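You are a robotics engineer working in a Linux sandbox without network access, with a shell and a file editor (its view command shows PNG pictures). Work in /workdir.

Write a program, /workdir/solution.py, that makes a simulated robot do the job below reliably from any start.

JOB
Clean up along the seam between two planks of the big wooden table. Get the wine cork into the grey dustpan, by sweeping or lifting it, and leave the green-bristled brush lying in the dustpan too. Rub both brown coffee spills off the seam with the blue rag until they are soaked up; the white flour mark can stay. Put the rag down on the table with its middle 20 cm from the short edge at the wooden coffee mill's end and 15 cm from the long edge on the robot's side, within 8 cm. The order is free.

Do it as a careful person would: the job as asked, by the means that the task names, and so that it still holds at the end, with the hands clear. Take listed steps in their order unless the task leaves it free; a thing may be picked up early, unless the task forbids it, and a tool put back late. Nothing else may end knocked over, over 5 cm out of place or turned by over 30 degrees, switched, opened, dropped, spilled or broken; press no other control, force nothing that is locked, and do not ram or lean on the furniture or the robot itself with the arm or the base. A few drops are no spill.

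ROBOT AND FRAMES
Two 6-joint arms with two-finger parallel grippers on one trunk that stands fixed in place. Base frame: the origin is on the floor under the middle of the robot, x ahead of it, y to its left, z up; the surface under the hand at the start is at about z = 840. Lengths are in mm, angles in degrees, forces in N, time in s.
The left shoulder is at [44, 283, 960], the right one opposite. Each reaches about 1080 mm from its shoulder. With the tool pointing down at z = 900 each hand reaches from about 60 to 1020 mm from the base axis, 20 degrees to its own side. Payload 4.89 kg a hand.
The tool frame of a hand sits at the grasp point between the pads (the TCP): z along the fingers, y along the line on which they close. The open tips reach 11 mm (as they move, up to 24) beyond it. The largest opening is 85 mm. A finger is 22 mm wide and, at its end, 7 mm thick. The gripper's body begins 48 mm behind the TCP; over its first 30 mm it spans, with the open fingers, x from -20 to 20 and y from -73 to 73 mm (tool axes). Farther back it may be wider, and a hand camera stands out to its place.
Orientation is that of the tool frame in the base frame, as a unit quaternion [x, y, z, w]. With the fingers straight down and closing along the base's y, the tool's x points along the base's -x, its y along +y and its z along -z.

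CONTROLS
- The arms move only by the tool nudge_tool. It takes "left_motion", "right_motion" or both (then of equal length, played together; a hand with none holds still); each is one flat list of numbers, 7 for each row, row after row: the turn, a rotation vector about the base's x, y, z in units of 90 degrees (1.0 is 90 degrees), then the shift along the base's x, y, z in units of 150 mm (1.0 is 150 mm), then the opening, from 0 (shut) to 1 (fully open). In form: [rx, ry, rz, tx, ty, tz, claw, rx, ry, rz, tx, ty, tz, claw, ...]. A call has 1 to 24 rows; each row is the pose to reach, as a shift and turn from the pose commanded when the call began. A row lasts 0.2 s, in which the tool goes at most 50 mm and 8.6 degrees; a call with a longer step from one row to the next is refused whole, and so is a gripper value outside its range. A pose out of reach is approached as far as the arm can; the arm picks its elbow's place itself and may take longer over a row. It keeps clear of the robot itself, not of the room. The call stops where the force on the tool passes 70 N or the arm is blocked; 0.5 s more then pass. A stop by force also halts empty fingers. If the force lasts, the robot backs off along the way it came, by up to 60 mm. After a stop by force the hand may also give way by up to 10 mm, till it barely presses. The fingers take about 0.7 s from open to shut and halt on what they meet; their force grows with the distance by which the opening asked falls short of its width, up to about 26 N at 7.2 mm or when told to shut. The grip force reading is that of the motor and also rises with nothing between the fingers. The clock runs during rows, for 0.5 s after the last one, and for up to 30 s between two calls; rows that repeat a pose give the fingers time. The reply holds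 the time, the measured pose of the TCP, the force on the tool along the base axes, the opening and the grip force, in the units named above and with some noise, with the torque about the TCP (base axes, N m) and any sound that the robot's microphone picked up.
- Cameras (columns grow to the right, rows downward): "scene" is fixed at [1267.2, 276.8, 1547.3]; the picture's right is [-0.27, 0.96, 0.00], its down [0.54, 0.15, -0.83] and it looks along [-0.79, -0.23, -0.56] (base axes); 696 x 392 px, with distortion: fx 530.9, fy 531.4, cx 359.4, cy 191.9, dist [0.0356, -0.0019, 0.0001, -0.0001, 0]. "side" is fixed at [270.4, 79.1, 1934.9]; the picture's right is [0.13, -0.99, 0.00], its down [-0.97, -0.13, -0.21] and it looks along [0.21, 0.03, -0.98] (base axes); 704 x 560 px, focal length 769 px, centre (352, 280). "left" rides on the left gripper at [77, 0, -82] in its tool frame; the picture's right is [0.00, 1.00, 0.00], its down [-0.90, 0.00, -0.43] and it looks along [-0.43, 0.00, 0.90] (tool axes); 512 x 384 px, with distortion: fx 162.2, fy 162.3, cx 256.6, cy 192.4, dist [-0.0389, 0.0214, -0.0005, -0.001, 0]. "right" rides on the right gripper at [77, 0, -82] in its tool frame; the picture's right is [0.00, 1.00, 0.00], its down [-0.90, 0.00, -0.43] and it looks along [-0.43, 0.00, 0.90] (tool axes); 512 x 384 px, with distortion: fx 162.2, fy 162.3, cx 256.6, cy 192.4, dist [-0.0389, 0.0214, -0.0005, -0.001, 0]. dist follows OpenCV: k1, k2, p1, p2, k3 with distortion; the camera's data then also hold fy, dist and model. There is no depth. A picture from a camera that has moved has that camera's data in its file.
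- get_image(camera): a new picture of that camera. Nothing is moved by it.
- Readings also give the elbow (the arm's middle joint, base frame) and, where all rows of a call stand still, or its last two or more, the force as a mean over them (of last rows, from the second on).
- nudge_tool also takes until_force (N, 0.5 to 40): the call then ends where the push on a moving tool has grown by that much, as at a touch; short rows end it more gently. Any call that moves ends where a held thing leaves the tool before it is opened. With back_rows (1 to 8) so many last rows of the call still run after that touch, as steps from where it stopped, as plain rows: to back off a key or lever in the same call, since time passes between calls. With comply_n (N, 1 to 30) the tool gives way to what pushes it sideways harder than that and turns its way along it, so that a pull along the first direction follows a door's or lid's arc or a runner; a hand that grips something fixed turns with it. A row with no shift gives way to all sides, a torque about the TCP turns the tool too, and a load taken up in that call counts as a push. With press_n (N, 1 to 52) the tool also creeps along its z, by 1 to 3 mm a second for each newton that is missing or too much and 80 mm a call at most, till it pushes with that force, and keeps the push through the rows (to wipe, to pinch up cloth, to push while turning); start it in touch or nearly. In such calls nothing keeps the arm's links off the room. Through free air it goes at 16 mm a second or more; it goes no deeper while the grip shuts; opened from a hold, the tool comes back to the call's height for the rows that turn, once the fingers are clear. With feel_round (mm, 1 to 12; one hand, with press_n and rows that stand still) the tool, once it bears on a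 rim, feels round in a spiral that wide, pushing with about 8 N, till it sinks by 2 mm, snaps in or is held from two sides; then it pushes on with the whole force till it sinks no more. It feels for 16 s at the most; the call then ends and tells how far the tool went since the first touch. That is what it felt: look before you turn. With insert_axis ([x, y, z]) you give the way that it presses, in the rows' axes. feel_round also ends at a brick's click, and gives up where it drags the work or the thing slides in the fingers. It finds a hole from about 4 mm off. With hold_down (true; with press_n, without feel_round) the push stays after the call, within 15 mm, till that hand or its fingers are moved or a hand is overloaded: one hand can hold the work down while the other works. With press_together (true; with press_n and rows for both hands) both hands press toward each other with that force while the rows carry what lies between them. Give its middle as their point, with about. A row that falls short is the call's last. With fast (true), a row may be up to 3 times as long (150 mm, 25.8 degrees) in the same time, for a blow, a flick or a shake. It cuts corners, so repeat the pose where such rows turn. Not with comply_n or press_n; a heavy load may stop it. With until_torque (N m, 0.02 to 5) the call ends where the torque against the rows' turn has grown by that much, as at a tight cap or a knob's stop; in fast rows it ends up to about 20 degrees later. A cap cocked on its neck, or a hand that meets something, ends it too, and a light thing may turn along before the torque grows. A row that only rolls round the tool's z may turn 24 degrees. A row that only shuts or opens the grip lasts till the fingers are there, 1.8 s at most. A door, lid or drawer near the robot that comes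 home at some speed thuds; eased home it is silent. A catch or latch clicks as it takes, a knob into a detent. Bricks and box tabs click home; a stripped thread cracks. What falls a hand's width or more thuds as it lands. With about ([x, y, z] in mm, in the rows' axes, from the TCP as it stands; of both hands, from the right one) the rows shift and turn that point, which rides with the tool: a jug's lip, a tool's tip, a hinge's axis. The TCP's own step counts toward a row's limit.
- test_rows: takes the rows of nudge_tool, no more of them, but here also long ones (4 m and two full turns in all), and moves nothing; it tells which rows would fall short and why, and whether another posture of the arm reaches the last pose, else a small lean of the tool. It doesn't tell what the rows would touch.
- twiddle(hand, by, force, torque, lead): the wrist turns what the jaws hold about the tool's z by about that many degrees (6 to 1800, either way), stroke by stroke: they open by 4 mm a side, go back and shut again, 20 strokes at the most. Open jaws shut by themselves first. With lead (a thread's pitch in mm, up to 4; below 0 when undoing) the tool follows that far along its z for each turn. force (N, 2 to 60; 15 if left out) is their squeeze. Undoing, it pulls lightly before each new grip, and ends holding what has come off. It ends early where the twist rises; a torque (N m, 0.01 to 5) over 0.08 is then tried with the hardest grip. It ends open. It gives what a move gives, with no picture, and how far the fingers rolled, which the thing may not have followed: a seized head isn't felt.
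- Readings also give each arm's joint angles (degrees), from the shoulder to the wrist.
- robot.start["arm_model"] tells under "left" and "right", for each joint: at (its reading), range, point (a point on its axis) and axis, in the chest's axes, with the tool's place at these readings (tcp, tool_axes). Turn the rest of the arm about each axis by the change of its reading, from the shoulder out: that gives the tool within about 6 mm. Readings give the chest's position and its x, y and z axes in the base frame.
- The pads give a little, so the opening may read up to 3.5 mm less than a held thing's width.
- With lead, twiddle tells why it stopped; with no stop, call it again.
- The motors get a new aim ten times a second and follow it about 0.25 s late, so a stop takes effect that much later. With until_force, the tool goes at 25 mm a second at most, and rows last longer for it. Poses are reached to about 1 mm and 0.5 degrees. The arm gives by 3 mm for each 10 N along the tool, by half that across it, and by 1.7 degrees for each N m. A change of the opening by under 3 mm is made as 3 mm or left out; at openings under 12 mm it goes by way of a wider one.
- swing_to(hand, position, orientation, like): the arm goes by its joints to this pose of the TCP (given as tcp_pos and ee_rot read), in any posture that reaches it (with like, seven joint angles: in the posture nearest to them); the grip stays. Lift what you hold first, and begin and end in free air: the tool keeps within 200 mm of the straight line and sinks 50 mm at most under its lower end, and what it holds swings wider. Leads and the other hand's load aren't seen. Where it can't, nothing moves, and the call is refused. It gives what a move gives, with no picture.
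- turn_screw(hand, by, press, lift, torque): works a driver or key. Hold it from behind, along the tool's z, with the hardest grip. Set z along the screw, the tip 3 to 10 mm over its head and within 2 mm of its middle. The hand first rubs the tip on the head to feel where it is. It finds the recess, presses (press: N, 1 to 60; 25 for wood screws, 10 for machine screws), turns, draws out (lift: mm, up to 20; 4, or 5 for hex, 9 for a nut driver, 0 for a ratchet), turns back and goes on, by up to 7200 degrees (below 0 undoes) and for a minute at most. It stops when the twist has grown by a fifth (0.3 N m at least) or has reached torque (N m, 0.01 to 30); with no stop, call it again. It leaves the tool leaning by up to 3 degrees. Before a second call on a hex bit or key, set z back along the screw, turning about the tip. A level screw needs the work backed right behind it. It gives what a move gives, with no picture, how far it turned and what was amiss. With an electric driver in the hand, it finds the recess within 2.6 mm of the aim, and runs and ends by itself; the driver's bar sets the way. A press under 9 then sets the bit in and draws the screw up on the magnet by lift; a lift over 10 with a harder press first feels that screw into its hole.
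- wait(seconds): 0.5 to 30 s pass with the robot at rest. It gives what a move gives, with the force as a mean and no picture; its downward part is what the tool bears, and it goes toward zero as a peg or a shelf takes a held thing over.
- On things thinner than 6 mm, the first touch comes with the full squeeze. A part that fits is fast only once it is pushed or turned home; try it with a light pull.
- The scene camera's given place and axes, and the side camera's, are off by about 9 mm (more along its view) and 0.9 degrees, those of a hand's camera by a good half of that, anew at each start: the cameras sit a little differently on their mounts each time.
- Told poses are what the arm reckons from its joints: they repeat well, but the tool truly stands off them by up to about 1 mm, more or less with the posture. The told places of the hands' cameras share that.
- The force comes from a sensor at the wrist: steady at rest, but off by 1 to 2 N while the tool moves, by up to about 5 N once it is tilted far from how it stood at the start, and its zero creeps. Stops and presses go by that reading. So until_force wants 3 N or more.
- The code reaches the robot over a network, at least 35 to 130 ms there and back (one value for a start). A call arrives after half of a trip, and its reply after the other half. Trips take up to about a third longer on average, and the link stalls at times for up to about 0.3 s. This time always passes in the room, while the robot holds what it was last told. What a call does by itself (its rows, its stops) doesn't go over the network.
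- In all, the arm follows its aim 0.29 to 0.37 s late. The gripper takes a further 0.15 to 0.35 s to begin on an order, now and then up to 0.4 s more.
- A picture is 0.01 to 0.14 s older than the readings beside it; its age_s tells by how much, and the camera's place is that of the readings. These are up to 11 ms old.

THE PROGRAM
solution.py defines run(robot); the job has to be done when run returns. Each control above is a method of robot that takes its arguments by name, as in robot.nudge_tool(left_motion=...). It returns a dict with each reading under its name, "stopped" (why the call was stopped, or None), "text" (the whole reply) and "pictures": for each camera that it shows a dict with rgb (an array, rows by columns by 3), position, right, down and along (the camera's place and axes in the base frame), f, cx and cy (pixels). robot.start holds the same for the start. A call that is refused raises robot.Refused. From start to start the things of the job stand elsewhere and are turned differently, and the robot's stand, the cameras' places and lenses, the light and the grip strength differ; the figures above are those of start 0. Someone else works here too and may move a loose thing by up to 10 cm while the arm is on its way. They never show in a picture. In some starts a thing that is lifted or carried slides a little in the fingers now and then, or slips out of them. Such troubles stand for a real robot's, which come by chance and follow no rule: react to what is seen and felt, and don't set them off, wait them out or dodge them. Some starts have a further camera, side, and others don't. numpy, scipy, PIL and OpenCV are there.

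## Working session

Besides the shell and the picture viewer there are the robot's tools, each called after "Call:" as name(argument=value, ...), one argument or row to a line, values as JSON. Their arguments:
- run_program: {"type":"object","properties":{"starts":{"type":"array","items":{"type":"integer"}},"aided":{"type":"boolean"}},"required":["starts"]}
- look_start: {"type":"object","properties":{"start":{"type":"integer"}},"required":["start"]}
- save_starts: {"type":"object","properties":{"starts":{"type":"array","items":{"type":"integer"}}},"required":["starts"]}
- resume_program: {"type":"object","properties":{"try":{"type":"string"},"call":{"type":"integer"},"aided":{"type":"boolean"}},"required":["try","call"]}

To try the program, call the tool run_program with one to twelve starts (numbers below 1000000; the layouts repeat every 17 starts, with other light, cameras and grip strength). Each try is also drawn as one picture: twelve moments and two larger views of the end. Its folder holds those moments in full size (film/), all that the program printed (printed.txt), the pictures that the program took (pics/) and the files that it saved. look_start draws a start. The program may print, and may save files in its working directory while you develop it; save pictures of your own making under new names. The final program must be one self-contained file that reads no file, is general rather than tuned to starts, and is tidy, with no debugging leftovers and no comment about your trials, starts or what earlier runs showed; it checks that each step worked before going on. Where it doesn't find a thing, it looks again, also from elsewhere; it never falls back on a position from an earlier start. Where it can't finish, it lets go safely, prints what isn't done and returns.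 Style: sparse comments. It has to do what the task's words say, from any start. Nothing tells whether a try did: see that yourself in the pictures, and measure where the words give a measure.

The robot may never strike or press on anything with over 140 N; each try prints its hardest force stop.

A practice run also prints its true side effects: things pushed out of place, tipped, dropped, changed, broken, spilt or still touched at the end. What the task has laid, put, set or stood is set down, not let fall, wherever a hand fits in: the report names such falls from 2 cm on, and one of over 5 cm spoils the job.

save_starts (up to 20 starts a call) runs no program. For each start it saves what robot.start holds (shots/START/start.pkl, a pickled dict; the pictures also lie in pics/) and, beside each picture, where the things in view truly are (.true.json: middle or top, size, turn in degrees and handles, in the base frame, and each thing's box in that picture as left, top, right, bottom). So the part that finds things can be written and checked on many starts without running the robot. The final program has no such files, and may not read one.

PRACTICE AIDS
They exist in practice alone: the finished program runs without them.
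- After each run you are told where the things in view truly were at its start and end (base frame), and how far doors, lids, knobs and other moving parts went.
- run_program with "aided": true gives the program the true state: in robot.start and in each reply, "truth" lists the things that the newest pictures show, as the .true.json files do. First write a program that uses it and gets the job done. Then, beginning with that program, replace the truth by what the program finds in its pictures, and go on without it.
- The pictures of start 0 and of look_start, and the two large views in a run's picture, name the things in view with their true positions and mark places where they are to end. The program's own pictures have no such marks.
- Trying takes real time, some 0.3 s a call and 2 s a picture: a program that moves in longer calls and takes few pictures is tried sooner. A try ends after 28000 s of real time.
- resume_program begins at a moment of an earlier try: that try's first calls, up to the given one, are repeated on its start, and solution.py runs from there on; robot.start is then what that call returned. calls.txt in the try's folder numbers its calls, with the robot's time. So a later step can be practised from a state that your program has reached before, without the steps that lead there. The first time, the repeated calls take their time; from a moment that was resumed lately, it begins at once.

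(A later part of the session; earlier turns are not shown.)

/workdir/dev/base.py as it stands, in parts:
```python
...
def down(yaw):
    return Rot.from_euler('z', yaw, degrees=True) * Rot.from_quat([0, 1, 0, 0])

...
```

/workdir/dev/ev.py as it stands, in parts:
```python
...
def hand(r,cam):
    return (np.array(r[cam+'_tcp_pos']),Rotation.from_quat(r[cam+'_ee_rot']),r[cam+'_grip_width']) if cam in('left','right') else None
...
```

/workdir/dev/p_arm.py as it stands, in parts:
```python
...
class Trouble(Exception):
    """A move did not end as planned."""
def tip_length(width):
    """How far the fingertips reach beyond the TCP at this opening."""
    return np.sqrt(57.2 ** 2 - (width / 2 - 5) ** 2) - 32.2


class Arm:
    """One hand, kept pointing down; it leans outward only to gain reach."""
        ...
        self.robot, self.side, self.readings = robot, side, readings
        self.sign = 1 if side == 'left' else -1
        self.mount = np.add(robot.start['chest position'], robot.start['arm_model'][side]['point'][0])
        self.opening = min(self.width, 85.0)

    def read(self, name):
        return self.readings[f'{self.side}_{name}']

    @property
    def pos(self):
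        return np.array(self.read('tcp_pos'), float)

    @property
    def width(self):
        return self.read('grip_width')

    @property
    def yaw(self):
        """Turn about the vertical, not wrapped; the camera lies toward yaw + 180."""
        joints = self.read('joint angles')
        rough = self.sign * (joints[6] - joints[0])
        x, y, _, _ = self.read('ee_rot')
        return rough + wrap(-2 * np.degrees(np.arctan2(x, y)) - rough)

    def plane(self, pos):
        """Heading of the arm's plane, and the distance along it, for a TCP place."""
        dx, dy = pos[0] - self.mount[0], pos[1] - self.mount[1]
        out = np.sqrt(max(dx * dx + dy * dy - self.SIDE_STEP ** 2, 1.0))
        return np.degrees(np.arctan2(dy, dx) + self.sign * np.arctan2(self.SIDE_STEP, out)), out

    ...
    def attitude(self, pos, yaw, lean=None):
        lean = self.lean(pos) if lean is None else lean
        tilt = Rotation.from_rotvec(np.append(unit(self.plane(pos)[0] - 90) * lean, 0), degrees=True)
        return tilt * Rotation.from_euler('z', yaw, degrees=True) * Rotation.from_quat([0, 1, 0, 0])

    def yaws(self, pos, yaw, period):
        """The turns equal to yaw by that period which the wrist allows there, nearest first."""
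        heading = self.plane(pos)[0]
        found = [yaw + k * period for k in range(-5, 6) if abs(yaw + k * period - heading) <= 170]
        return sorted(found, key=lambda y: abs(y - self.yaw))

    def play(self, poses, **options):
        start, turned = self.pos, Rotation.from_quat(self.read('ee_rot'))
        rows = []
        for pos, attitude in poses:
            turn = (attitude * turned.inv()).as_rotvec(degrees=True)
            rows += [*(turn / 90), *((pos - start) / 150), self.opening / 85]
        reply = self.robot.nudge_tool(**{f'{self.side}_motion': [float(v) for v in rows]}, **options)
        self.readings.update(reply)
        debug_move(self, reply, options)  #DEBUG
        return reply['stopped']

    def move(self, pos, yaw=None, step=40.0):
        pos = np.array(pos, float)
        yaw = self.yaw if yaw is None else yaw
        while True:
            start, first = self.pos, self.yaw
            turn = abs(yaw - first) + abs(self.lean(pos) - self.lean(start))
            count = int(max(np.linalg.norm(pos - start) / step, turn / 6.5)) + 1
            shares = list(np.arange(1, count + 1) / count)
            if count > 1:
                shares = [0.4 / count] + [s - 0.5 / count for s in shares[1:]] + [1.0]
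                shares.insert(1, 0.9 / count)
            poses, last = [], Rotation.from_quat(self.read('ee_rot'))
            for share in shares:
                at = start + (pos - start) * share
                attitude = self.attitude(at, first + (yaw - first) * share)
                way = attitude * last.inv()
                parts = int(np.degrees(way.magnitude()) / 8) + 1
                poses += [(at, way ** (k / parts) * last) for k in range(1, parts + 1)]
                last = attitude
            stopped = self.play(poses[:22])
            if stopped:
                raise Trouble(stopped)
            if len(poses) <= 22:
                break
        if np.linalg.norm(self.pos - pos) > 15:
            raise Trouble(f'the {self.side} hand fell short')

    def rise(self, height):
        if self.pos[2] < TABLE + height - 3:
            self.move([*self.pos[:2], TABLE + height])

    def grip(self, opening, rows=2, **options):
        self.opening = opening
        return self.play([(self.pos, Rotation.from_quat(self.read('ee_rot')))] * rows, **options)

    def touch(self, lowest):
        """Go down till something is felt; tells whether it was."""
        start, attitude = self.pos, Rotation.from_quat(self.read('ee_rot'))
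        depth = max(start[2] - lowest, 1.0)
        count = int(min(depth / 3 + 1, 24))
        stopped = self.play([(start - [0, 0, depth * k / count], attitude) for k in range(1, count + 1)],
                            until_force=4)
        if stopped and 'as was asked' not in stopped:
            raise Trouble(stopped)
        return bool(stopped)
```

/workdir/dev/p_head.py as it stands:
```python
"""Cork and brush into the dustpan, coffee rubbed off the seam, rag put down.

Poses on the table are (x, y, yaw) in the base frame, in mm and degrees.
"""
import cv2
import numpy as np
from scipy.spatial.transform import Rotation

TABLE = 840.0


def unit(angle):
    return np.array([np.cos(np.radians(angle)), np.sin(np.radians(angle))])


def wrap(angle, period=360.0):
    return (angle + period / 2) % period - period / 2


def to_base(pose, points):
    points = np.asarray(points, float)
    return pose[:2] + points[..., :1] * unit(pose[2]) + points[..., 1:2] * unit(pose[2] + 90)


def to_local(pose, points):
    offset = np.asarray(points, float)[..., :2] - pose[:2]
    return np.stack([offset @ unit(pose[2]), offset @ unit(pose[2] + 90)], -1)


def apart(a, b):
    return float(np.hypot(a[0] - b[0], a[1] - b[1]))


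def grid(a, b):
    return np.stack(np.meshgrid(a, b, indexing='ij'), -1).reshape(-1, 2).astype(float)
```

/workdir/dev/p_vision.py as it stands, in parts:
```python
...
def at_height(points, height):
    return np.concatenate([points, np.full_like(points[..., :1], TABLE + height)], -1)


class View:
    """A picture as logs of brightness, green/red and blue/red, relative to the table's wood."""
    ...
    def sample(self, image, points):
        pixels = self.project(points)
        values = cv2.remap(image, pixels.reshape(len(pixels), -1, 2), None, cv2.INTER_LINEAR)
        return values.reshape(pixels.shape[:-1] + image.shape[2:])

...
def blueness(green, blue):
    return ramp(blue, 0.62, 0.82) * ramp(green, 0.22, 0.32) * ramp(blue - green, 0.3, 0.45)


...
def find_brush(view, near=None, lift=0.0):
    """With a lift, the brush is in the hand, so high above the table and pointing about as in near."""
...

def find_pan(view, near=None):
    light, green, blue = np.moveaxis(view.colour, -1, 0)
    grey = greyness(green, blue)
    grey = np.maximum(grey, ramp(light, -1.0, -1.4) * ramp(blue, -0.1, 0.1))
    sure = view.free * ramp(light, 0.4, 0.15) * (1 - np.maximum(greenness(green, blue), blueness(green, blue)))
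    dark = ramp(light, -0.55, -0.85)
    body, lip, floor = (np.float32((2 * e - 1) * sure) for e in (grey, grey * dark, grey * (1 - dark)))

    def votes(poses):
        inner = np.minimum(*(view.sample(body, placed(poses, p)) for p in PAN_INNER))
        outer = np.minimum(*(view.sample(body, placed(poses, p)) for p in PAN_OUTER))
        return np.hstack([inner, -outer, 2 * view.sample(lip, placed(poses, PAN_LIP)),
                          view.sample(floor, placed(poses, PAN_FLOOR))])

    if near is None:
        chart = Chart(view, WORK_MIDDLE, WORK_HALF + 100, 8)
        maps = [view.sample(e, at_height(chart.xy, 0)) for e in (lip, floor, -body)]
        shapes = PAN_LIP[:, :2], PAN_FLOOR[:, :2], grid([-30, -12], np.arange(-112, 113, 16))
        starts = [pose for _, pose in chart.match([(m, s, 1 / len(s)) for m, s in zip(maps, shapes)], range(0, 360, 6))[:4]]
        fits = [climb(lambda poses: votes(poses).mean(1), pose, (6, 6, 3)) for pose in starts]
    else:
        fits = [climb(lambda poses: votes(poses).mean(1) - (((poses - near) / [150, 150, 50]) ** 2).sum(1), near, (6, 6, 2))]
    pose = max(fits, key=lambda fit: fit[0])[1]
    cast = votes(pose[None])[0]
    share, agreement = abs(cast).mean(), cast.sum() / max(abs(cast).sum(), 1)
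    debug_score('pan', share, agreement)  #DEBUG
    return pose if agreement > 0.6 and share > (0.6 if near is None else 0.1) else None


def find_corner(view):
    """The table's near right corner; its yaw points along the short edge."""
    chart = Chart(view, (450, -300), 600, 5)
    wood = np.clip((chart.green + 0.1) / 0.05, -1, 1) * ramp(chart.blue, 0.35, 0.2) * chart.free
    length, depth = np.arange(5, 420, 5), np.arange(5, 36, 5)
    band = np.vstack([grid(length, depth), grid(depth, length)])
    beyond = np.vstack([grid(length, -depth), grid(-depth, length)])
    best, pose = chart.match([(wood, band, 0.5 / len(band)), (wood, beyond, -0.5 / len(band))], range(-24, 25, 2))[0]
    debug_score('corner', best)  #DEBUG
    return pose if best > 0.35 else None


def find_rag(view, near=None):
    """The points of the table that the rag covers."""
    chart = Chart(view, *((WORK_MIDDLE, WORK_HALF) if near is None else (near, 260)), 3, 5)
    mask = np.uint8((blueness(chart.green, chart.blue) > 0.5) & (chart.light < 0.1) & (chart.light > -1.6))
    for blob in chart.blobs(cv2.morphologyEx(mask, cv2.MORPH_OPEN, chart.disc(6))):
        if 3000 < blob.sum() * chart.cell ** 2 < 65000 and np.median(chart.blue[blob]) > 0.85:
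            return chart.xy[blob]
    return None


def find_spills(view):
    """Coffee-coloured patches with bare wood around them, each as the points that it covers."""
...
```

```bash
cd /workdir/dev; python - <<'E'
s=open('p_vision.py').read()
s=s.replace('''def find_pan(view, near=None):
''','''def find_pan(view, near=None):
    """Near a known pose, a picture that shows too little of that place leaves the pose as it is."""
''')
s=s.replace("    return pose if agreement > 0.6 and share > (0.6 if near is None else 0.1) else None",
"""    if near is not None and share < 0.15:
        return near
    return pose if agreement > 0.6 and (near is not None or share > 0.6) else None""")
s=s.replace('''    """The points of the table that the rag covers."""
''','')
s=s.replace('''np.median(chart.blue[blob]) > 0.85:
            return chart.xy[blob]''','''np.median(chart.blue[blob]) > 0.85:
            return np.append(chart.xy[blob].mean(0), 0)''')
s=s.replace("def find_corner(view):","def find_corner(view):")
s+='''

def stain_area(view, spill, corner):
    """How many square mm around a spill are browner than their plank; None if the place is hidden."""
    middle = spill.mean(0)
    reach = np.linalg.norm(spill - middle, axis=1).max() + 10
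    across, along = np.arange(-reach, reach, 1.5), np.arange(-reach - 50, reach + 50, 1.5)
    offsets = grid(across, along).reshape(len(across), len(along), 2)
    points = at_height(to_base(np.append(middle, corner[2]), offsets), 0)
    light, green, blue = np.moveaxis(view.sample(view.colour, points), -1, 0)
    free = (view.sample(view.free, points) > 0) & (blueness(green, blue) < 0.1)
    within = np.linalg.norm(offsets, axis=-1) < reach
    if free[within].mean() < 0.95:
        return None
    tone = cv2.GaussianBlur(blue - 0.25 * light, (0, 0), 1.5)
    plank = np.ma.median(np.ma.array(tone, mask=~free | (abs(tone) > 0.18)), 1).filled(0)
    debug_score('stain', np.percentile((tone - plank[:, None])[within & free], [0, 1, 10, 50]), free[within].mean())  #DEBUG
    return np.sum((tone < plank[:, None] - 0.06) & within & free) * 1.5 ** 2
'''
open('p_vision.py','w').write(s)

s=open('p_arm.py').read()
a=s.index("    def yaws(self"); b=s.index("    def play(self")
s=s[:a]+'''    def turn_for(self, pos, yaw, period=360):
        """The turn that the wrist allows there which comes closest to yaw, give or take that period."""
        heading, wanted = self.plane(pos)[0], yaw + period * np.arange(-5, 6)
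        allowed = np.clip(wanted, heading - 172, heading + 172)
        return allowed[np.argmin(30 * abs(wanted - allowed) + abs(allowed - self.yaw))]

'''+s[b:]
s=s.replace('''    @property
    def yaw(self):''','''    @property
    def turned(self):
        return Rotation.from_quat(self.read('ee_rot'))

    @property
    def holding(self):
        return self.opening == 0 and self.width > 1

    @property
    def yaw(self):''')
s=s.replace("start, turned = self.pos, Rotation.from_quat(self.read('ee_rot'))\n        rows = []","start, turned, rows = self.pos, self.turned, []")
s=s.replace("poses, last = [], Rotation.from_quat(self.read('ee_rot'))","poses, last = [], self.turned")
s=s.replace("[(self.pos, Rotation.from_quat(self.read('ee_rot')))]","[(self.pos, self.turned)]")
s=s.replace("start, attitude = self.pos, Rotation.from_quat(self.read('ee_rot'))","start, attitude = self.pos, self.turned")
s=s.replace('''        return reply['stopped']

''','''        stopped = reply['stopped']
        if stopped and not ('until_force' in options and 'as was asked' in stopped):
            raise Trouble(stopped)
        return bool(stopped)

''')
s=s.replace('''            stopped = self.play(poses[:22])
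            if stopped:
                raise Trouble(stopped)
''','''            self.play(poses[:22])
''')
s=s.replace('''        return self.play([(self.pos, self.turned)] * rows, **options)''','''        self.play([(self.pos, self.turned)] * rows, **options)''')
a=s.index("        stopped = self.play([(start - [0, 0, depth")
s=s[:a]+'''        return self.play([(start - [0, 0, depth * k / count], attitude) for k in range(1, count + 1)], until_force=4)

    def let_go(self):
        """Set down whatever is held, where the hand is."""
        if self.holding:
            self.touch(TABLE + 12)
            self.grip(min(self.width + 35, 85))
        self.rise(150)

    def park(self):
        place = [470, self.sign * 580, TABLE + 340]
        if apart(self.pos, place) > 20:
            self.rise(200)
            self.move(place, 0)
'''
open('p_arm.py','w').write(s)
E
cat > p_job.py <<'E'


# ---------------------------------------------------------------- the job

FINDERS = {'cork': find_cork, 'brush': find_brush, 'pan': find_pan, 'rag': find_rag, 'corner': find_corner}
SYMMETRY = {'cork': 180, 'brush': 360}
# Discs (along, across, radius) that cover a thing.
BODIES = {'cork': np.array([[a, 0, 11] for a in (-12, 0, 12)], float),
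          'brush': np.array([[a, 0, 10] for a in range(-95, 41, 15)] + [[a, b, 7] for a in (50, 73, 97) for b in (-11, 11)], float)}
# Poses in the pan, in its own frame; the brush fits only aslant.
SPOTS = {'cork': np.array([[155, -48, 0], [155, 48, 0], [155, -70, 0], [155, 70, 0]], float),
         'brush': np.array([[110, 0, turn] for turn in (55, 125, -55, -125)], float)}
# From the table's near corner at the coffee mill's end, which is the end to the robot's right.
RAG_GOAL = (150, 200)
LOOKOUTS = [(570, 40, 340), (540, -160, 320), (700, 100, 300), (520, 280, 340)]
GRIP_HEIGHT, CARRY_LIFT = 26.5, 32


def in_pan(name, pose, pan):
    along, across = to_local(pan, to_base(pose, BODIES[name][:, :2])).T
    return along.min() > 22 and along.max() < 215 and abs(across).max() < 118


def rub_path(spill, pan):
    """Close strokes over a spill, both ways, that keep off the pan."""
    low, high = spill.min(0) - 8, spill.max(0) + 8
    xs, ys = (np.linspace(a, b, int((b - a) / 13) + 2) for a, b in zip(low, high))
    path = [(x, y) for k, x in enumerate(xs) for y in ys[::(-1) ** k]]
    path += [(x, y) for k, y in enumerate(ys) for x in xs[::(-1) ** k]]
    path = np.array(path + path[::-1])
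    if pan is not None:
        along, across = to_local(pan, path).T
        path = path[(along < -20) | (along > 230) | (abs(across) > 140)]
    return path


class Job:
    def __init__(self, robot):
        self.robot, self.readings = robot, dict(robot.start)
        self.left, self.right = (Arm(robot, side, self.readings) for side in ('left', 'right'))
        self.woods, self.places = {}, {}
        self.spills, self.wiped = [], []
        self.lost = self.blocked = 0

    # ---- looking

    def look(self, camera):
        arm = {'left': self.left, 'right': self.right}.get(camera)
        reply = self.robot.get_image(camera=camera)
        debug_look(reply, camera, self)  #DEBUG
        view = View(reply['pictures'][camera], self.woods.get(camera), arm and (arm.pos, arm.turned, arm.width))
        self.woods.setdefault(camera, view.wood)
        return view

    def make_room(self, arm):
        (self.right if arm is self.left else self.left).park()

    def survey(self, arm, names):
        """Pictures from one place after another; the named things are noted as they turn up."""
        self.make_room(arm)
        fixed = [camera for camera in ('scene', 'side') if camera in self.robot.start['pictures']]
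        first = self.lost % len(LOOKOUTS)
        for lookout in LOOKOUTS[first:] + LOOKOUTS[:first] + fixed:
            if lookout not in fixed:
                x, y, height = lookout
                arm.rise(200)
                arm.opening = 0
                arm.move([x, arm.sign * y, TABLE + height], 0)
            view = self.look(lookout if lookout in fixed else arm.side)
            for name in names:
                if self.places.get(name) is None:
                    self.places[name] = FINDERS[name](view)
                    dbg('survey', name, self.places[name])  #DEBUG
            yield view

    def locate(self, arm, *needed, also=()):
        views = self.survey(arm, needed + also)
        while missing := [name for name in needed if self.places.get(name) is None]:
            if next(views, None) is None:
                raise Trouble(f"cannot see the {' or the '.join(missing)}")

    def follow(self, name, view):
        """Find a thing again where it was; tells how much it has moved."""
        before, seen = self.places[name], FINDERS[name](view, self.places[name])
        self.places[name] = seen
        dbg('follow', name, seen)  #DEBUG
        if seen is None:
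            self.lost += 1
            raise Trouble(f'the {name} is not where it was')
        return apart(seen, before) + abs(wrap(seen[2] - before[2], 180))

    def hover(self, arm, name, height):
        """Bring the hand over a thing, with the camera on the side it points to."""
        pose = self.places[name]
        arm.rise(height)
        arm.move([*pose[:2], TABLE + height], arm.turn_for(pose, pose[2] + 180, SYMMETRY[name]) if name in SYMMETRY else 0)

    def close_in(self, arm, name, *heights):
        """Look at a thing from each height in turn, and begin again whenever it has moved."""
        for _ in range(5):
            for height in heights:
                self.hover(arm, name, height)
                view = self.look(arm.side)
                if self.follow(name, view) > 20 + height / 10:
                    break
            else:
                return view
        raise Trouble(f'the {name} does not lie still')

    # ---- cork and brush

    def stow(self, name):
        self.locate(self.left, 'pan', name, also=('cork', 'brush'))
        stops = [[*self.places[name][:2], TABLE + 60], [*to_base(self.places['pan'], [155, 0]), TABLE + 60]]
        arm = min(self.left, self.right, key=lambda arm: max(2, *map(arm.lean, stops)))
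        self.make_room(arm)
        arm.rise(150)
        arm.opening = 40 if self.blocked % 2 else 55
        self.follow('pan', self.close_in(arm, name, 150))
        if in_pan(name, self.places[name], self.places['pan']):
            return True
        self.pick(arm, name)
        self.put(arm, name)
        return False

    def pick(self, arm, name):
        self.hover(arm, name, 62)
        if self.follow(name, self.look(arm.side)) > 25:
            self.close_in(arm, name, 150, 62)
        self.hover(arm, name, 34)
        touched = arm.touch(TABLE + 8)
        ground = arm.pos[2] - tip_length(arm.width)
        dbg('ground', ground)  #DEBUG
        if not touched or ground > TABLE + 7:
            self.blocked += 1
            raise Trouble(f'the fingers do not get down beside the {name}')
        if name == 'brush' and self.follow(name, self.look(arm.side)) > 22:
            raise Trouble('the brush has moved')
        arm.move([*arm.pos[:2], ground + GRIP_HEIGHT])
        arm.grip(0)
        if not 12 < arm.width < 29:
            arm.grip(55)
            raise Trouble(f'no good grip on the {name}')
        arm.move(arm.pos + [0, 0, CARRY_LIFT], step=15)

    def choose_spot(self, arm, name):
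        """A pose in the pan that is clear of the other thing and takes little turning."""
        pan, other = self.places['pan'], 'brush' if name == 'cork' else 'cork'

        def cost(spot):
            wanted = pan[2] + spot[2] + 180
            yaw = arm.turn_for(to_base(pan, spot[:2]), wanted, SYMMETRY[name])
            gap = np.inf
            if self.places.get(other) is not None:
                mine = np.vstack([BODIES[name], [[0, -20, 14], [0, 20, 14]]])
                theirs = to_local(spot, to_local(pan, to_base(self.places[other], BODIES[other][:, :2])))
                gap = np.min(np.linalg.norm(mine[:, None, :2] - theirs, axis=-1) - mine[:, 2:] - BODIES[other][:, 2])
            return 50 * (abs(wrap(yaw - wanted, SYMMETRY[name])) - min(gap, 15)) + abs(yaw - arm.yaw) + abs(spot[1])

        return min(SPOTS[name], key=cost)

    def put(self, arm, name):
        """Carry the thing low, in through the pan's mouth, and set it down."""
        spot, height, slide = self.choose_spot(arm, name), arm.pos[2], 0.0
        along, across = to_local(self.places['pan'], arm.pos)
        if along > -20:
            arm.rise(105)
            height = TABLE + 105
        dbg('spot', spot, height)  #DEBUG

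        def aim(along):
            pan = self.places['pan']
            place = to_base(pan, [along, spot[1]]) - slide * unit(pan[2] + spot[2])
            return [*place, height], arm.turn_for(place, pan[2] + spot[2] + 180, SYMMETRY[name])

        for along in (-70, spot[0]):
            for _ in range(3):
                arm.move(*aim(along), step=25)
                self.places[name] = np.append(arm.pos[:2], arm.yaw + 180)
                view = self.look(arm.side)
                self.follow('pan', view)
                if name == 'brush':
                    held = find_brush(view, self.places[name], height - TABLE - GRIP_HEIGHT)
                    slide = slide if held is None else np.clip(to_local(self.places[name], held)[0], -40, 40)
                    dbg('slide', slide, held)  #DEBUG
                if apart(aim(along)[0], arm.pos) < (25 if along < 0 else 12):
                    break
        if not arm.holding:
            raise Trouble(f'the {name} has slipped out')
        arm.touch(TABLE + 20)
        arm.grip(38)
        arm.rise(150)

    # ---- spills and rag

    def looks_at(self, spill):
        """Close pictures of a spill from several sides, past whatever hangs from the hand."""
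        self.right.rise(200)
        for turn in (0, -90, -45):
            self.right.move([*to_base(np.append(spill.mean(0), turn), [40, -135]), TABLE + 200], turn)
            yield self.look('right')

    def seek_spills(self):
        for view in self.survey(self.right, ('rag', 'corner')):
            for hint in find_spills(view):
                if all(apart(hint.mean(0), known.mean(0)) > 70 for known in self.spills + self.wiped):
                    closer = (spill for near in self.looks_at(hint) for spill in find_spills(near)
                              if apart(spill.mean(0), hint.mean(0)) < 60)
                    self.spills += islice(closer, 1)
                    dbg('spill', hint.mean(0), [(s.mean(0), np.ptp(s, axis=0)) for s in self.spills])  #DEBUG
            if len(self.spills + self.wiped) >= 2:
                break
        if not self.spills:
            raise Trouble('cannot see a spill')

    def pinch_rag(self):
        arm = self.right
        self.locate(arm, 'rag')
        arm.rise(200)
        arm.opening = 68
        self.close_in(arm, 'rag', 220)
        middle = self.places['rag']
        self.hover(arm, 'rag', 100)
        # From so near the fingers hide part of the rag: this look only tells whether it has moved.
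        while self.follow('rag', self.look('right')) > 30:
            self.close_in(arm, 'rag', 220)
            middle = self.places['rag']
            self.hover(arm, 'rag', 100)
        self.places['rag'] = None
        arm.move([*middle[:2], TABLE + 50])
        arm.touch(TABLE + 5)
        arm.grip(0, rows=6, press_n=8)
        arm.rise(200)
        if not arm.holding:
            raise Trouble('the rag did not come up')

    def lower_rag(self, place):
        arm = self.right
        arm.move([*place, TABLE + 200], 0)
        arm.move([*place, TABLE + 55])
        if not arm.touch(TABLE + 15) or not arm.holding:
            raise Trouble('the rag is not under the fingers')

    def rub(self, spill):
        arm, path = self.right, rub_path(spill, self.places.get('pan'))
        if not len(path):
            raise Trouble('the dustpan is in the way')
        self.lower_rag(path[np.argmin(np.linalg.norm(path - spill.mean(0), axis=1))])
        rows = [arm.pos[:2]]
        for point in path:
            count = int(apart(point, rows[-1]) / 16) + 1
            rows += list(np.linspace(rows[-1], point, count + 1)[1:])
        for first in range(1, len(rows), 24):
            places = [np.append(point, arm.pos[2]) for point in rows[first:first + 24]]
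            arm.play([(place, arm.attitude(place, 0)) for place in places], press_n=10)

    def wipe(self):
        self.make_room(self.right)
        if not self.spills:
            self.seek_spills()
        self.locate(self.right, 'corner')
        if not self.right.holding:
            self.pinch_rag()
        self.rub(self.spills[0])
        areas = (stain_area(view, self.spills[0], self.places['corner']) for view in self.looks_at(self.spills[0]))
        left = next((area for area in areas if area is not None), np.inf)
        dbg('stain', left)  #DEBUG
        (self.wiped if left < 50 else self.spills).append(self.spills.pop(0))
        return len(self.wiped) >= 2 and not self.spills

    def lay_rag(self):
        arm = self.right
        self.make_room(arm)
        self.locate(arm, 'corner')
        if not arm.holding:
            self.locate(arm, 'rag')
            corner = find_corner(self.close_in(arm, 'rag', 260))
            dbg('corner', corner)  #DEBUG
            if corner is not None:
                self.places['corner'] = corner
            if apart(self.places['rag'], to_base(self.places['corner'], RAG_GOAL)) < 40:
                return True
            self.pinch_rag()
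        goal = to_base(self.places['corner'], RAG_GOAL)
        self.lower_rag(goal)
        arm.move(arm.pos + [0, 0, 5])
        arm.grip(60)
        arm.rise(260)
        self.places['rag'] = np.append(goal, 0)
        return False

    # ---- keeping at it

    def persist(self, step, *arguments):
        """Repeat a step till it sees its work done; otherwise tell what went wrong."""
        reason = 'it does not look done'
        for _ in range(10):
            try:
                if step(*arguments):
                    return None
            except (Trouble, self.robot.Refused) as trouble:
                reason = str(trouble)
                dbg('TROUBLE', reason)  #DEBUG
                print('TROUBLE', reason[:90])  #DEBUG
                self.safely(Arm.let_go)
        return reason

    def safely(self, action):
        for arm in (self.left, self.right):
            with suppress(Trouble, self.robot.Refused):
                action(arm)


def run(robot):
    job, faults = Job(robot), {}
    try:
        for name in ('cork', 'brush'):
            faults[f'{name} into the dustpan'] = job.persist(job.stow, name)
        faults['spills rubbed off'] = job.persist(job.wipe)
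        faults['rag put down'] = job.persist(job.lay_rag)
        # The rag has passed close by the pan, so look into it afresh.
        job.places.update(pan=None, cork=None, brush=None)
        for name in ('cork', 'brush'):
            faults[f'{name} into the dustpan'] = job.persist(job.stow, name)
    finally:
        job.safely(Arm.let_go)
        job.safely(Arm.park)
    for step, reason in faults.items():
        print(f'Not done: {step} ({reason})' if reason else f'Done: {step}')
E
cat > p_debug.py <<'E'
import pickle  #DEBUG
import sys
NPIC = [0]
np.set_printoptions(precision=1, suppress=True)
def dbg(*a):
    with open('log.txt', 'a') as f: f.write(' '.join(str(x) for x in a) + '\n')
def debug_score(*a):
    dbg('    score', *[x if isinstance(x, str) else np.round(np.array(x, float), 3).tolist() for x in a])
def debug_move(arm, reply, options):
    dbg(f"  t={reply['time']:.1f} {arm.side[0]} {arm.read('tcp_pos')} yaw={arm.yaw:.0f} F={arm.read('wrist_force')} w={arm.width} {options or ''} {(reply['stopped'] or '')[:110]}")
    extra = [l for l in reply['text'].splitlines() if 'sound' in l or 'hear' in l or 'thud' in l]
    if extra: dbg('   SOUND', extra)
def debug_look(reply, camera, job):
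    NPIC[0] += 1
    f, names = sys._getframe(2), []
    while f.f_code.co_name not in ('persist', 'run'):
        names.append(f.f_code.co_name); last = f; f = f.f_back
    tag = str(last.f_locals.get('name', '')) + '-'.join(n.replace('_', '') for n in names[:1])
    pic = dict(reply['pictures'][camera])
    pic['rgb'] = cv2.imencode('.png', pic['rgb'])[1]
    keep = {k: v for k, v in job.readings.items() if k not in ('pictures', 'text', 'truth')}
    pickle.dump(dict(pic=pic, truth=reply.get('truth'), tag=tag, camera=camera, readings=keep, places=dict(job.places), spills=list(job.spills)), open(f'v{NPIC[0]:03d}_{tag}.pkl', 'wb'))
    dbg(f'  look {NPIC[0]} {tag}', [(t['name'][-5:], t['centre'], t.get('yaw'), t.get('tilt')) for t in reply.get('truth') or [] if t['name'] in ('cork', 'dustpan', 'pastry brush', 'blue rag')])
E
python - <<'E'
s=open('/workdir/dev/p_head.py').read()
s=s.replace("import cv2\n","from contextlib import suppress\nfrom itertools import islice\n\nimport cv2\n")
open('/workdir/dev/p_head.py','w').write(s)
E
cat > build.sh <<'E'
#!/bin/bash
cd /workdir/dev
if [ "$1" = final ]; then cat p_head.py p_vision.py p_arm.py p_job.py | grep -v '#DEBUG' > ../solution.py
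else cat p_head.py p_debug.py p_vision.py p_arm.py p_job.py > ../solution.py; fi
python -m py_compile ../solution.py && wc -l ../solution.py
E
chmod +x build.sh; ./build.sh; python -m pyflakes ../solution.py 2>&1 | head
```

```text
871 ../solution.py
python3.13: No module named pyflakes
```

```bash
cd /workdir/dev; python - <<'E'
s=open('p_job.py').read()
a=s.index("        self.close_in(arm, 'rag', 220)\n        middle"); b=s.index("        self.places['rag'] = None\n        arm.move([*middle")
s=s[:a]+'''        self.close_in(arm, 'rag', 220)
        middle = self.places['rag']
        self.hover(arm, 'rag', 110)
        # From so near the fingers hide part of the rag: this look only tells whether it has moved.
        if self.follow('rag', self.look('right')) > 35:
            self.close_in(arm, 'rag', 220)
            middle = self.places['rag']
'''+s[b:]
open('p_job.py','w').write(s)
E
./build.sh
```

```text
870 ../solution.py
```

Call:
run_program(
  starts=[17,26,28],
  aided=true,
)

```text
start 17: the program ran to its end; ended at 249 s after 107 calls; force stops 0; side effects: none; picture: runs/008_start17/film.png
truly, at the start (base frame, mm): cork middle [596.0, 2.0, 850.0], turned -165.0 degrees; dustpan middle [500.0, 308.0, 872.0], turned -90.0 degrees; pastry brush middle [499.0, -146.0, 846.0], turned -139.0 degrees; blue rag middle [767.0, -258.0, 841.0], its own corners [[880.0, -347.0, 841.0], [858.0, -151.0, 841.0], [661.0, -172.0, 841.0], [683.0, -368.0, 841.0]], 100% lying open; bean jug middle [954.0, -272.0, 896.0], turned -70.0 degrees
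truly, at the end (base frame, mm): cork middle [549.0, 301.0, 854.0], turned -90.0 degrees; dustpan middle [500.0, 308.0, 872.0], turned -90.0 degrees; pastry brush middle [503.0, 250.0, 849.0], turned 148.0 degrees; blue rag middle [533.0, -174.0, 854.0], its own corners [[604.0, -176.0, 849.0], [555.0, -153.0, 842.0], [504.0, -138.0, 843.0], [502.0, -169.0, 841.0]], 33% lying open
truly, parts that move: coffee mill drawer slides from 0 (shut) to 70 (open) mm: 0 at the start, 0 to 0 on the way, 0 at the end
Done: cork into the dustpan
Done: brush into the dustpan
Done: spills rubbed off
Done: rag put down

start 26: the program ran to its end; ended at 314 s after 124 calls; force stops 0; side effects: none; picture: runs/008_start26/film.png
truly, at the start (base frame, mm): cork middle [494.0, 13.0, 850.0], turned 124.0 degrees; dustpan middle [474.0, 271.0, 872.0], turned -117.0 degrees; pastry brush middle [450.0, -198.0, 846.0], turned -89.0 degrees; blue rag middle [717.0, -308.0, 841.0], its own corners [[830.0, -397.0, 841.0], [808.0, -201.0, 841.0], [611.0, -222.0, 841.0], [633.0, -418.0, 841.0]], 100% lying open
truly, at the end (base frame, mm): cork middle [509.0, 235.0, 854.0], turned 62.0 degrees; dustpan middle [474.0, 271.0, 872.0], turned -117.0 degrees; pastry brush middle [460.0, 221.0, 849.0], turned -62.0 degrees; blue rag middle [491.0, -209.0, 850.0], its own corners [[602.0, -239.0, 841.0], [513.0, -141.0, 841.0], [491.0, -176.0, 841.0], [445.0, -249.0, 847.0]], 36% lying open; orange half middle [750.0, 575.0, 871.0], turned 90.0 degrees; orange half middle [750.0, 485.0, 871.0], turned 90.0 degrees; juice glass middle [750.0, 710.0, 881.0], turned 90.0 degrees; fruit board middle [750.0, 530.0, 847.0], turned 94.0 degrees
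truly, parts that move: coffee mill drawer slides from 0 (shut) to 70 (open) mm: 0 at the start, 0 to 0 on the way, 0 at the end
Done: cork into the dustpan
Done: brush into the dustpan
Done: spills rubbed off
Done: rag put down

start 28: the program ran to its end; ended at 261 s after 116 calls; force stops 0; side effects: none; picture: runs/008_start28/film.png
truly, at the start (base frame, mm): cork middle [663.0, -100.0, 850.0], turned -6.0 degrees; dustpan middle [550.0, 358.0, 872.0], turned -90.0 degrees; pastry brush middle [590.0, -239.0, 846.0], turned -8.0 degrees; blue rag middle [817.0, -208.0, 841.0], its own corners [[930.0, -297.0, 841.0], [908.0, -101.0, 841.0], [711.0, -122.0, 841.0], [733.0, -318.0, 841.0]], 100% lying open
truly, at the end (base frame, mm): cork middle [597.0, 347.0, 854.0], turned -89.0 degrees; dustpan middle [550.0, 358.0, 872.0], turned -90.0 degrees; pastry brush middle [540.0, 292.0, 850.0], turned 144.0 degrees; blue rag middle [580.0, -109.0, 854.0], its own corners [[660.0, -108.0, 841.0], [602.0, -108.0, 844.0], [534.0, -105.0, 841.0], [539.0, -131.0, 848.0]], 27% lying open
truly, parts that move: coffee mill drawer slides from 0 (shut) to 70 (open) mm: 0 at the start, 0 to 0 on the way, 0 at the end
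Done: cork into the dustpan
Done: brush into the dustpan
Done: spills rubbed off
Done: rag put down
```

```bash
cd /workdir/dev; ls ../runs; cat > lg.py <<'E'
import sys,glob,re
run=sorted(glob.glob(f'/workdir/runs/{sys.argv[1]}'))[-1]
L=open(run+'/log.txt').read().splitlines()
a,b=(int(sys.argv[2]),int(sys.argv[3])) if len(sys.argv)>2 else (0,len(L))
for i,l in enumerate(L[a:b],a):
    l=re.sub(r"\.0\b","",l); l=re.sub(r"stopped in row.*changed by.*","touch",l); l=re.sub(r"; the commanded.*","",l); l=re.sub(r" F=\[.*?,.*?,(.*?)\]",r" Fz\1",l)
    print(i,l.strip())
E
python lg.py 008_start26 | grep -v "score cork\|score brush" | cut -c1-170
```

```text
002_start0
003_start0
004_start0
004_start11
004_start9
005_start1
005_start11
005_start13
005_start15
005_start3
005_start5
005_start6
005_start7
008_start17
008_start26
008_start28
0 t=2.5 r [469.2, -580.3, 1180.2] yaw=0 Fz -0.7 w=85.1
1 t=4.5 l [569.8, 40.2, 1179.4] yaw=0 Fz 0.2 w=0
2 look 1 corksurvey [('cork', [494, 13, 850], 124, 0), ('stpan', [474, 271, 872], -117, 0), ('brush', [450, -198, 846], -89, 0), ('e rag', [717, -308, 841], None, None)]
3 score pan 0.994 0.983
4 survey pan [397.8 115.2  61.9]
6 survey cork [492.5   5.9 111.8]
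8 survey brush [ 450.4 -208.6  270. ]
9 t=8.6 l [492.7, 5.3, 990.2] yaw=-68 Fz 0.5 w=55.1
10 look 2 corkclosein [('cork', [494, 13, 850], 124, 0), ('stpan', [474, 271, 872], -117, 0), ('brush', [450, -198, 846], -89, 0), ('e rag', [717, -308, 841], None, None)
12 follow cork [486.    9.5 113.8]
13 score pan 0.497 0.992
14 follow pan [394.8 117.5  61.6]
15 t=10.6 l [486.2, 9.6, 902.1] yaw=-66 Fz 0.2 w=55.1
16 look 3 corkpick [('cork', [494, 13, 850], 124, 0), ('stpan', [474, 271, 872], -117, 0), ('brush', [450, -198, 846], -89, 0), ('e rag', [717, -308, 841], None, None)]
18 follow cork [487.7   9.6 117.1]
19 t=11.7 l [487.7, 9.7, 874.2] yaw=-63 Fz -0.1 w=55.1
20 t=13.8 l [488.3, 9.6, 859.9] yaw=-63 Fz 1.5 w=55.1 {'until_force': 4} touch
21 ground 839.5325433371559
22 t=14.8 l [488, 10, 866] yaw=-63 Fz 0.1 w=55.1
23 t=16.8 l [487.8, 10, 865.9] yaw=-63 Fz 0.1 w=21.1
24 t=18.5 l [487.5, 9.8, 897.8] yaw=-63 Fz -0.1 w=21.1
25 spot [155. -48.   0.] 897.8
26 t=21.5 l [404.2, 33.2, 898.2] yaw=-118 Fz 0 w=21.1
27 look 4 corkput [('cork', [404, 34, 883], 62, 1), ('stpan', [474, 271, 872], -117, 0), ('brush', [450, -198, 846], -89, 0), ('e rag', [717, -308, 841], None, None)]
28 score pan 0.516 0.983
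29 follow pan [394.  120.5  61.9]
30 t=24.9 l [508.9, 234.5, 897.7] yaw=-118 Fz -0.1 w=21.1
31 look 5 corkput [('cork', [509, 235, 882], 62, 1), ('stpan', [474, 271, 872], -117, 0), ('brush', [450, -198, 846], -89, 0), ('e rag', [717, -308, 841], None, None)]
32 score pan 0.337 0.699
33 follow pan [397.  125.8  62.1]
34 t=28 l [508.9, 234.3, 869.3] yaw=-118 Fz 0.7 w=21.1 {'until_force': 4} touch
35 t=29.6 l [508.8, 234.3, 869.3] yaw=-118 Fz 0.1 w=38
36 t=31.6 l [508.7, 234.4, 990.7] yaw=-118 Fz 0.5 w=38
37 t=33.2 l [508.9, 234.3, 989.6] yaw=-118 Fz 0.4 w=54.8
38 look 6 corkclosein [('cork', [509, 235, 854], 62, 0), ('stpan', [474, 271, 872], -117, 0), ('brush', [450, -198, 846], -89, 0), ('e rag', [717, -308, 841], None, None)
40 follow cork [502.8 237.3  58. ]
41 score pan 0.662 0.82
42 follow pan [385.  125.8  62.1]
43 t=38.6 l [473, -40.9, 989.6] yaw=11 Fz -0.2 w=54.8
44 t=42.4 l [450, -208, 989.8] yaw=90 Fz 0.2 w=54.8
45 look 7 brushclosein [('cork', [509, 235, 854], 62, 0), ('stpan', [474, 271, 872], -117, 0), ('brush', [450, -198, 846], -89, 0), ('e rag', [717, -308, 841], None, None
47 follow brush [ 455.9 -194.3  270.5]
48 score pan 0 0
49 follow pan [385.  125.8  62.1]
50 t=44.3 l [456, -194.5, 902.1] yaw=91 Fz -0.1 w=54.8
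51 look 8 brushpick [('cork', [509, 235, 854], 62, 0), ('stpan', [474, 271, 872], -117, 0), ('brush', [450, -198, 846], -89, 0), ('e rag', [717, -308, 841], None, None)]
53 follow brush [ 454.4 -197.1  270.8]
54 t=45.5 l [454.1, -197, 874] yaw=91 Fz 0.2 w=54.8
55 t=47.6 l [454.5, -196.9, 860] yaw=91 Fz 1.1 w=55.1 {'until_force': 4} touch
56 ground 839.6325433371559
57 look 9 brushpick [('cork', [509, 235, 854], 62, 0), ('stpan', [474, 271, 872], -117, 0), ('brush', [450, -198, 846], -89, 0), ('e rag', [717, -308, 841], None, None)]
59 follow brush [ 454.9 -196.   271. ]
60 t=48.7 l [454.5, -196.9, 866.2] yaw=91 Fz 0 w=54.8
61 t=50.5 l [454.5, -196.9, 866.3] yaw=91 Fz 0.5 w=20.5
62 t=52.3 l [454.3, -196.8, 898.1] yaw=91 Fz -0.7 w=20.5
63 spot [ 110.    0. -125.] 898.1
64 t=55.9 l [352, 64.1, 897.6] yaw=117 Fz -0.5 w=20.5
65 look 10 brushput [('cork', [509, 235, 854], 62, 0), ('stpan', [474, 271, 872], -117, 0), ('brush', [352, 63, 877], -63, 1), ('e rag', [717, -308, 841], None, None)]
66 score pan 0.338 0.916
67 follow pan [409.  125.   62.4]
69 slide -1.2628425438807265 [355.7  67.4 297. ]
70 t=57.6 l [377.8, 61.3, 898.2] yaw=117 Fz -0.3 w=20.5
71 look 11 brushput [('cork', [509, 235, 854], 62, 0), ('stpan', [474, 271, 872], -117, 0), ('brush', [378, 60, 878], -62, 0), ('e rag', [717, -308, 841], None, None)]
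72 score pan 0.326 0.983
73 follow pan [409.  125.   62.9]
75 slide -0.7803263186547936 [385.1  66.  294. ]
76 t=60.6 l [459.2, 222.7, 898.8] yaw=118 Fz -0.8 w=20.5
77 look 12 brushput [('cork', [509, 235, 854], 62, 0), ('stpan', [474, 271, 872], -117, 0), ('brush', [460, 222, 878], -62, 0), ('e rag', [717, -308, 841], None, None)]
78 score pan 0.609 0.845
79 follow pan [400.8 119.   61.9]
81 slide 0.7608098786708696 [463.3 224.  298. ]
82 t=63.7 l [459.6, 222.4, 870.2] yaw=118 Fz 0.8 w=20.5 {'until_force': 4} touch
83 t=65.3 l [459.5, 222.3, 870.2] yaw=118 Fz 0.2 w=38.3
84 t=67.1 l [459.2, 222.5, 990.5] yaw=118 Fz 0 w=38.3
85 t=68.7 l [459.4, 222.5, 989.3] yaw=118 Fz 0 w=55.1
86 look 13 brushclosein [('cork', [509, 235, 854], 62, 0), ('stpan', [474, 271, 872], -117, 0), ('brush', [460, 221, 849], -62, 0), ('e rag', [717, -308, 841], None, None
88 follow brush [464.1 225.5 298.2]
89 score pan 0.865 0.914
90 follow pan [400.8 125.   61.9]
91 t=70.5 l [459.1, 222.3, 1040] yaw=118 Fz 0.1 w=55.1
92 t=75.5 l [469.8, 580.4, 1180] yaw=-0 Fz 0.6 w=55.1
93 t=79.4 r [570.3, -39.9, 1180] yaw=0 Fz -0.5 w=0
94 look 14 survey [('cork', [509, 235, 854], 62, 0), ('stpan', [474, 271, 872], -117, 0), ('brush', [460, 221, 849], -62, 0), ('e rag', [717, -308, 841], None, None)]
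95 survey rag [ 716.5 -292.3    0. ]
96 score corner 0.538
97 survey corner [ 340. -420.    0.]
98 score spill [631.59, -120.793] 2188 -1.111 -0.587 -1.325 1
99 score spill [626.856, 97.21] 1580 -0.825 -0.404 -0.926 1
100 t=82.4 r [671.6, -256.2, 1039.8] yaw=0 Fz -0.5 w=0
101 look 15 looksat [('cork', [509, 235, 854], 62, 0), ('stpan', [474, 271, 872], -117, 0), ('brush', [460, 221, 849], -62, 0), ('e rag', [717, -308, 841], None, None)]
102 score spill [629.452, -123.485] 2204 -1.06 -0.555 -1.137 1
103 score spill [625.347, 92.841] 1580 -0.93 -0.441 -0.984 0.986
104 spill [ 631.6 -120.8] [(array([ 629.5, -123.5]), array([54., 58.]))]
105 t=85.1 r [666.5, -37, 1039.6] yaw=0 Fz -0.5 w=0
106 look 16 looksat [('cork', [509, 235, 854], 62, 0), ('stpan', [474, 271, 872], -117, 0), ('brush', [460, 221, 849], -62, 0), ('e rag', [717, -308, 841], None, None)]
107 score spill [632.343, -120.825] 2260 -1.099 -0.592 -1.331 0.993
108 score spill [627.255, 97.108] 1740 -0.839 -0.392 -0.837 1
109 spill [626.9  97.2] [(array([ 629.5, -123.5]), array([54., 58.])), (array([627.3,  97.1]), array([42., 46.]))]
110 t=86.9 r [666.5, -37.8, 1060.8] yaw=0 Fz -1 w=68.3
111 t=89.5 r [716.8, -292.6, 1059.8] yaw=0 Fz -1 w=68.3
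112 look 17 closein [('cork', [509, 235, 854], 62, 0), ('stpan', [474, 271, 872], -117, 0), ('brush', [460, 221, 849], -62, 0), ('e rag', [717, -308, 841], None, None)]
113 follow rag [ 715.2 -298.4    0. ]
114 t=91.4 r [715.1, -297.7, 950.2] yaw=0 Fz -0.3 w=68.3
115 look 18 pinchrag [('cork', [509, 235, 854], 62, 0), ('stpan', [474, 271, 872], -117, 0), ('brush', [460, 221, 849], -62, 0), ('e rag', [717, -308, 841], None, None)]
116 follow rag [ 702.5 -298.6    0. ]
117 t=93.2 r [715.8, -298.6, 889.8] yaw=0 Fz -0.1 w=68.3
118 t=96.4 r [715.1, -298.7, 857.9] yaw=0 Fz 0.7 w=68.3 {'until_force': 4} touch
119 t=100.6 r [715.9, -298.1, 865.3] yaw=0 Fz 7.3 w=3.3 {'press_n': 8}
120 t=102.8 r [715.1, -298.4, 1035.5] yaw=-0 Fz -0.7 w=3.3
121 t=105 r [632.7, -121.2, 1039.7] yaw=0 Fz -0.5 w=3.3
122 t=107 r [633.5, -121.3, 895.5] yaw=-0 Fz -0.3 w=3.3
123 t=109.8 r [633.9, -121.2, 871.4] yaw=-0 Fz -0.3 w=3.3 {'until_force': 4} touch
124 t=115.4 r [621.6, -86, 866.5] yaw=0 Fz 10.5 w=3.3 {'press_n': 10}
125 t=121 r [668.2, -133.2, 866.5] yaw=-0 Fz 10.5 w=3.3 {'press_n': 10}
126 t=126.6 r [599.6, -143.4, 866.4] yaw=0 Fz 9.1 w=3.3 {'press_n': 10}
127 t=132.2 r [644.4, -96.6, 866.6] yaw=0 Fz 8.2 w=3.3 {'press_n': 10}
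128 t=137.8 r [653.4, -95.9, 866.3] yaw=0 Fz 10 w=3.3 {'press_n': 10}
129 t=143.4 r [609.5, -145.4, 866.5] yaw=0 Fz 10.5 w=3.3 {'press_n': 10}
130 t=148.9 r [669.4, -144.5, 866.5] yaw=0 Fz 9.4 w=3.3 {'press_n': 10}
131 t=154.5 r [621.6, -95.9, 866.5] yaw=-0 Fz 8.9 w=3.3 {'press_n': 10}
132 t=159.1 r [597.7, -158.5, 866.3] yaw=0 Fz 9.9 w=3.3 {'press_n': 10}
133 t=161.3 r [597, -160.2, 1035.6] yaw=0 Fz -1.3 w=3.3
134 t=163.2 r [669.9, -258.5, 1039.3] yaw=0 Fz -0.8 w=3.3
135 look 19 looksat [('cork', [509, 235, 854], 62, 0), ('stpan', [474, 271, 872], -117, 0), ('brush', [460, 221, 849], -62, 0), ('e rag', [670, -253, 983], None, None)]
136 t=167.4 r [494.2, -163.5, 1040.1] yaw=-90 Fz -1.5 w=3.3
137 look 20 looksat [('cork', [509, 235, 854], 62, 0), ('stpan', [474, 271, 872], -117, 0), ('brush', [460, 221, 849], -62, 0), ('e rag', [500, -165, 984], None, None)]
138 t=170.2 r [562.2, -247, 1040] yaw=-45 Fz -0.9 w=3.3
139 look 21 looksat [('cork', [509, 235, 854], 62, 0), ('stpan', [474, 271, 872], -117, 0), ('brush', [460, 221, 849], -62, 0), ('e rag', [568, -243, 983], None, None)]
140 stain inf
141 t=173.3 r [633, 103.8, 1039.7] yaw=-0 Fz -0.5 w=3.3
142 t=175.3 r [632.9, 102.5, 895.5] yaw=-0 Fz -0.2 w=3.3
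143 t=178.4 r [633.3, 103.1, 868.1] yaw=-0 Fz 1.6 w=3.3 {'until_force': 4} touch
144 t=184 r [632.2, 104.5, 865.9] yaw=0 Fz 8.9 w=3.3 {'press_n': 10}
145 t=189.6 r [655.1, 64.7, 866] yaw=-0 Fz 10 w=3.3 {'press_n': 10}
146 t=195.2 r [656, 115.5, 866] yaw=0 Fz 10.1 w=3.3 {'press_n': 10}
147 t=200.7 r [656, 102.9, 865.6] yaw=-0 Fz 10.1 w=3.3 {'press_n': 10}
148 t=206.3 r [657.5, 89.3, 865.8] yaw=-0 Fz 9.3 w=3.3 {'press_n': 10}
149 t=211.9 r [609.6, 90.9, 865.9] yaw=-0 Fz 12.1 w=3.3 {'press_n': 10}
150 t=214.5 r [597.8, 69.1, 866.1] yaw=0 Fz 9.8 w=3.3 {'press_n': 10}
151 t=216.6 r [597.6, 66.9, 1034] yaw=0 Fz -1.3 w=3.3
152 t=218.6 r [667.4, -37.5, 1040.2] yaw=0 Fz -0.7 w=3.3
153 look 22 looksat [('cork', [509, 235, 854], 62, 0), ('stpan', [474, 271, 872], -117, 0), ('brush', [460, 221, 849], -62, 0), ('e rag', [666, -32, 983], None, None)]
154 score stain [-0.062, -0.054, -0.024, -0.003] 1
155 stain 15.75
156 t=220.5 r [633, -121.4, 1040.1] yaw=0 Fz -0.7 w=3.3
157 t=222.5 r [632.8, -121, 895.1] yaw=0 Fz -0.4 w=3.3
158 t=225.6 r [632.8, -120.9, 867.9] yaw=-0 Fz 1.4 w=3.3 {'until_force': 4} touch
159 t=231.2 r [622.3, -85.7, 865.9] yaw=0 Fz 10.4 w=3.3 {'press_n': 10}
160 t=236.8 r [667.7, -132.5, 866] yaw=0 Fz 10.3 w=3.3 {'press_n': 10}
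161 t=242.4 r [599.5, -144.6, 866.1] yaw=0 Fz 9.6 w=3.3 {'press_n': 10}
162 t=247.9 r [644.6, -96.5, 865.9] yaw=-0 Fz 9.6 w=3.3 {'press_n': 10}
163 t=253.5 r [653.6, -95.7, 866] yaw=-0 Fz 9.6 w=3.3 {'press_n': 10}
164 t=259.1 r [609.1, -145.3, 865.8] yaw=0 Fz 10.7 w=3.3 {'press_n': 10}
165 t=264.7 r [669.7, -144.2, 866] yaw=0 Fz 10.2 w=3.3 {'press_n': 10}
166 t=270.2 r [621.4, -96.5, 865.8] yaw=-0 Fz 10 w=3.3 {'press_n': 10}
167 t=274.8 r [597.5, -158.1, 865.7] yaw=0 Fz 10 w=3.3 {'press_n': 10}
168 t=277.1 r [597.1, -160.1, 1035.9] yaw=0 Fz -0.9 w=3.3
169 t=279.1 r [669.7, -258.5, 1039.6] yaw=0 Fz -0.9 w=3.3
170 look 23 looksat [('cork', [509, 235, 854], 62, 0), ('stpan', [474, 271, 872], -117, 0), ('brush', [460, 221, 849], -62, 0), ('e rag', [670, -254, 983], None, None)]
171 score stain [-0.058, -0.048, -0.027, -0.007] 0.994
172 stain 0
173 t=281.4 r [490.4, -220, 1039.6] yaw=-0 Fz -0.7 w=3.3
174 t=283.4 r [489.6, -219.9, 895.7] yaw=-0 Fz -0.2 w=3.3
175 t=286.4 r [489.4, -219.7, 867.8] yaw=-0 Fz 2 w=3.3 {'until_force': 4} touch
176 t=287.4 r [489.4, -219.7, 871.8] yaw=-0 Fz -0.4 w=3.3
177 t=289.6 r [489.4, -219.7, 871.8] yaw=-0 Fz -0.6 w=59.7
178 t=292 r [489, -219.8, 1101.1] yaw=-0 Fz -0.6 w=59.7
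179 t=292.9 r [490.5, -220.9, 1099.8] yaw=-0 Fz -0.4 w=59.7
180 look 24 closein [('cork', [509, 235, 854], 62, 0), ('stpan', [474, 271, 872], -117, 0), ('brush', [460, 221, 849], -62, 0), ('e rag', [491, -209, 850], None, None)]
181 follow rag [ 498.2 -204.9    0. ]
182 score corner 0.712
183 corner [ 335. -415.    0.]
184 t=296.4 r [470.3, -579.3, 1179.6] yaw=0 Fz -0.5 w=59.7
185 t=300.4 l [570.2, 39.7, 1180.1] yaw=0 Fz 0.4 w=0
186 look 25 corksurvey [('cork', [509, 235, 854], 62, 0), ('stpan', [474, 271, 872], -117, 0), ('brush', [460, 221, 849], -62, 0), ('e rag', [491, -209, 850], None, None)
187 score pan 0.968 0.956
188 survey pan [398.  115.2  62.2]
190 survey cork [514.4 234.6  60.8]
192 survey brush [462.9 214.9 297.2]
193 t=304.1 l [514.1, 234.6, 990.6] yaw=61 Fz 0.8 w=55.1
194 look 26 corkclosein [('cork', [509, 235, 854], 62, 0), ('stpan', [474, 271, 872], -117, 0), ('brush', [460, 221, 849], -62, 0), ('e rag', [491, -209, 850], None, None
196 follow cork [518.5 239.5  61.1]
197 score pan 0.985 0.866
198 follow pan [398.  120.5  62. ]
199 t=307.3 l [462.9, 215.5, 989.2] yaw=117 Fz 1 w=55.1
200 look 27 brushclosein [('cork', [509, 235, 854], 62, 0), ('stpan', [474, 271, 872], -117, 0), ('brush', [460, 221, 849], -62, 0), ('e rag', [491, -209, 850], None, Non
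202 follow brush [465.3 226.  297.2]
203 score pan 0.879 0.914
204 follow pan [401. 125.  62.]
205 t=309.1 l [462.4, 215.7, 1039.8] yaw=117 Fz 0.3 w=55.1
206 t=313.8 l [470.4, 579.6, 1180.2] yaw=0 Fz 0.3 w=55.1
```

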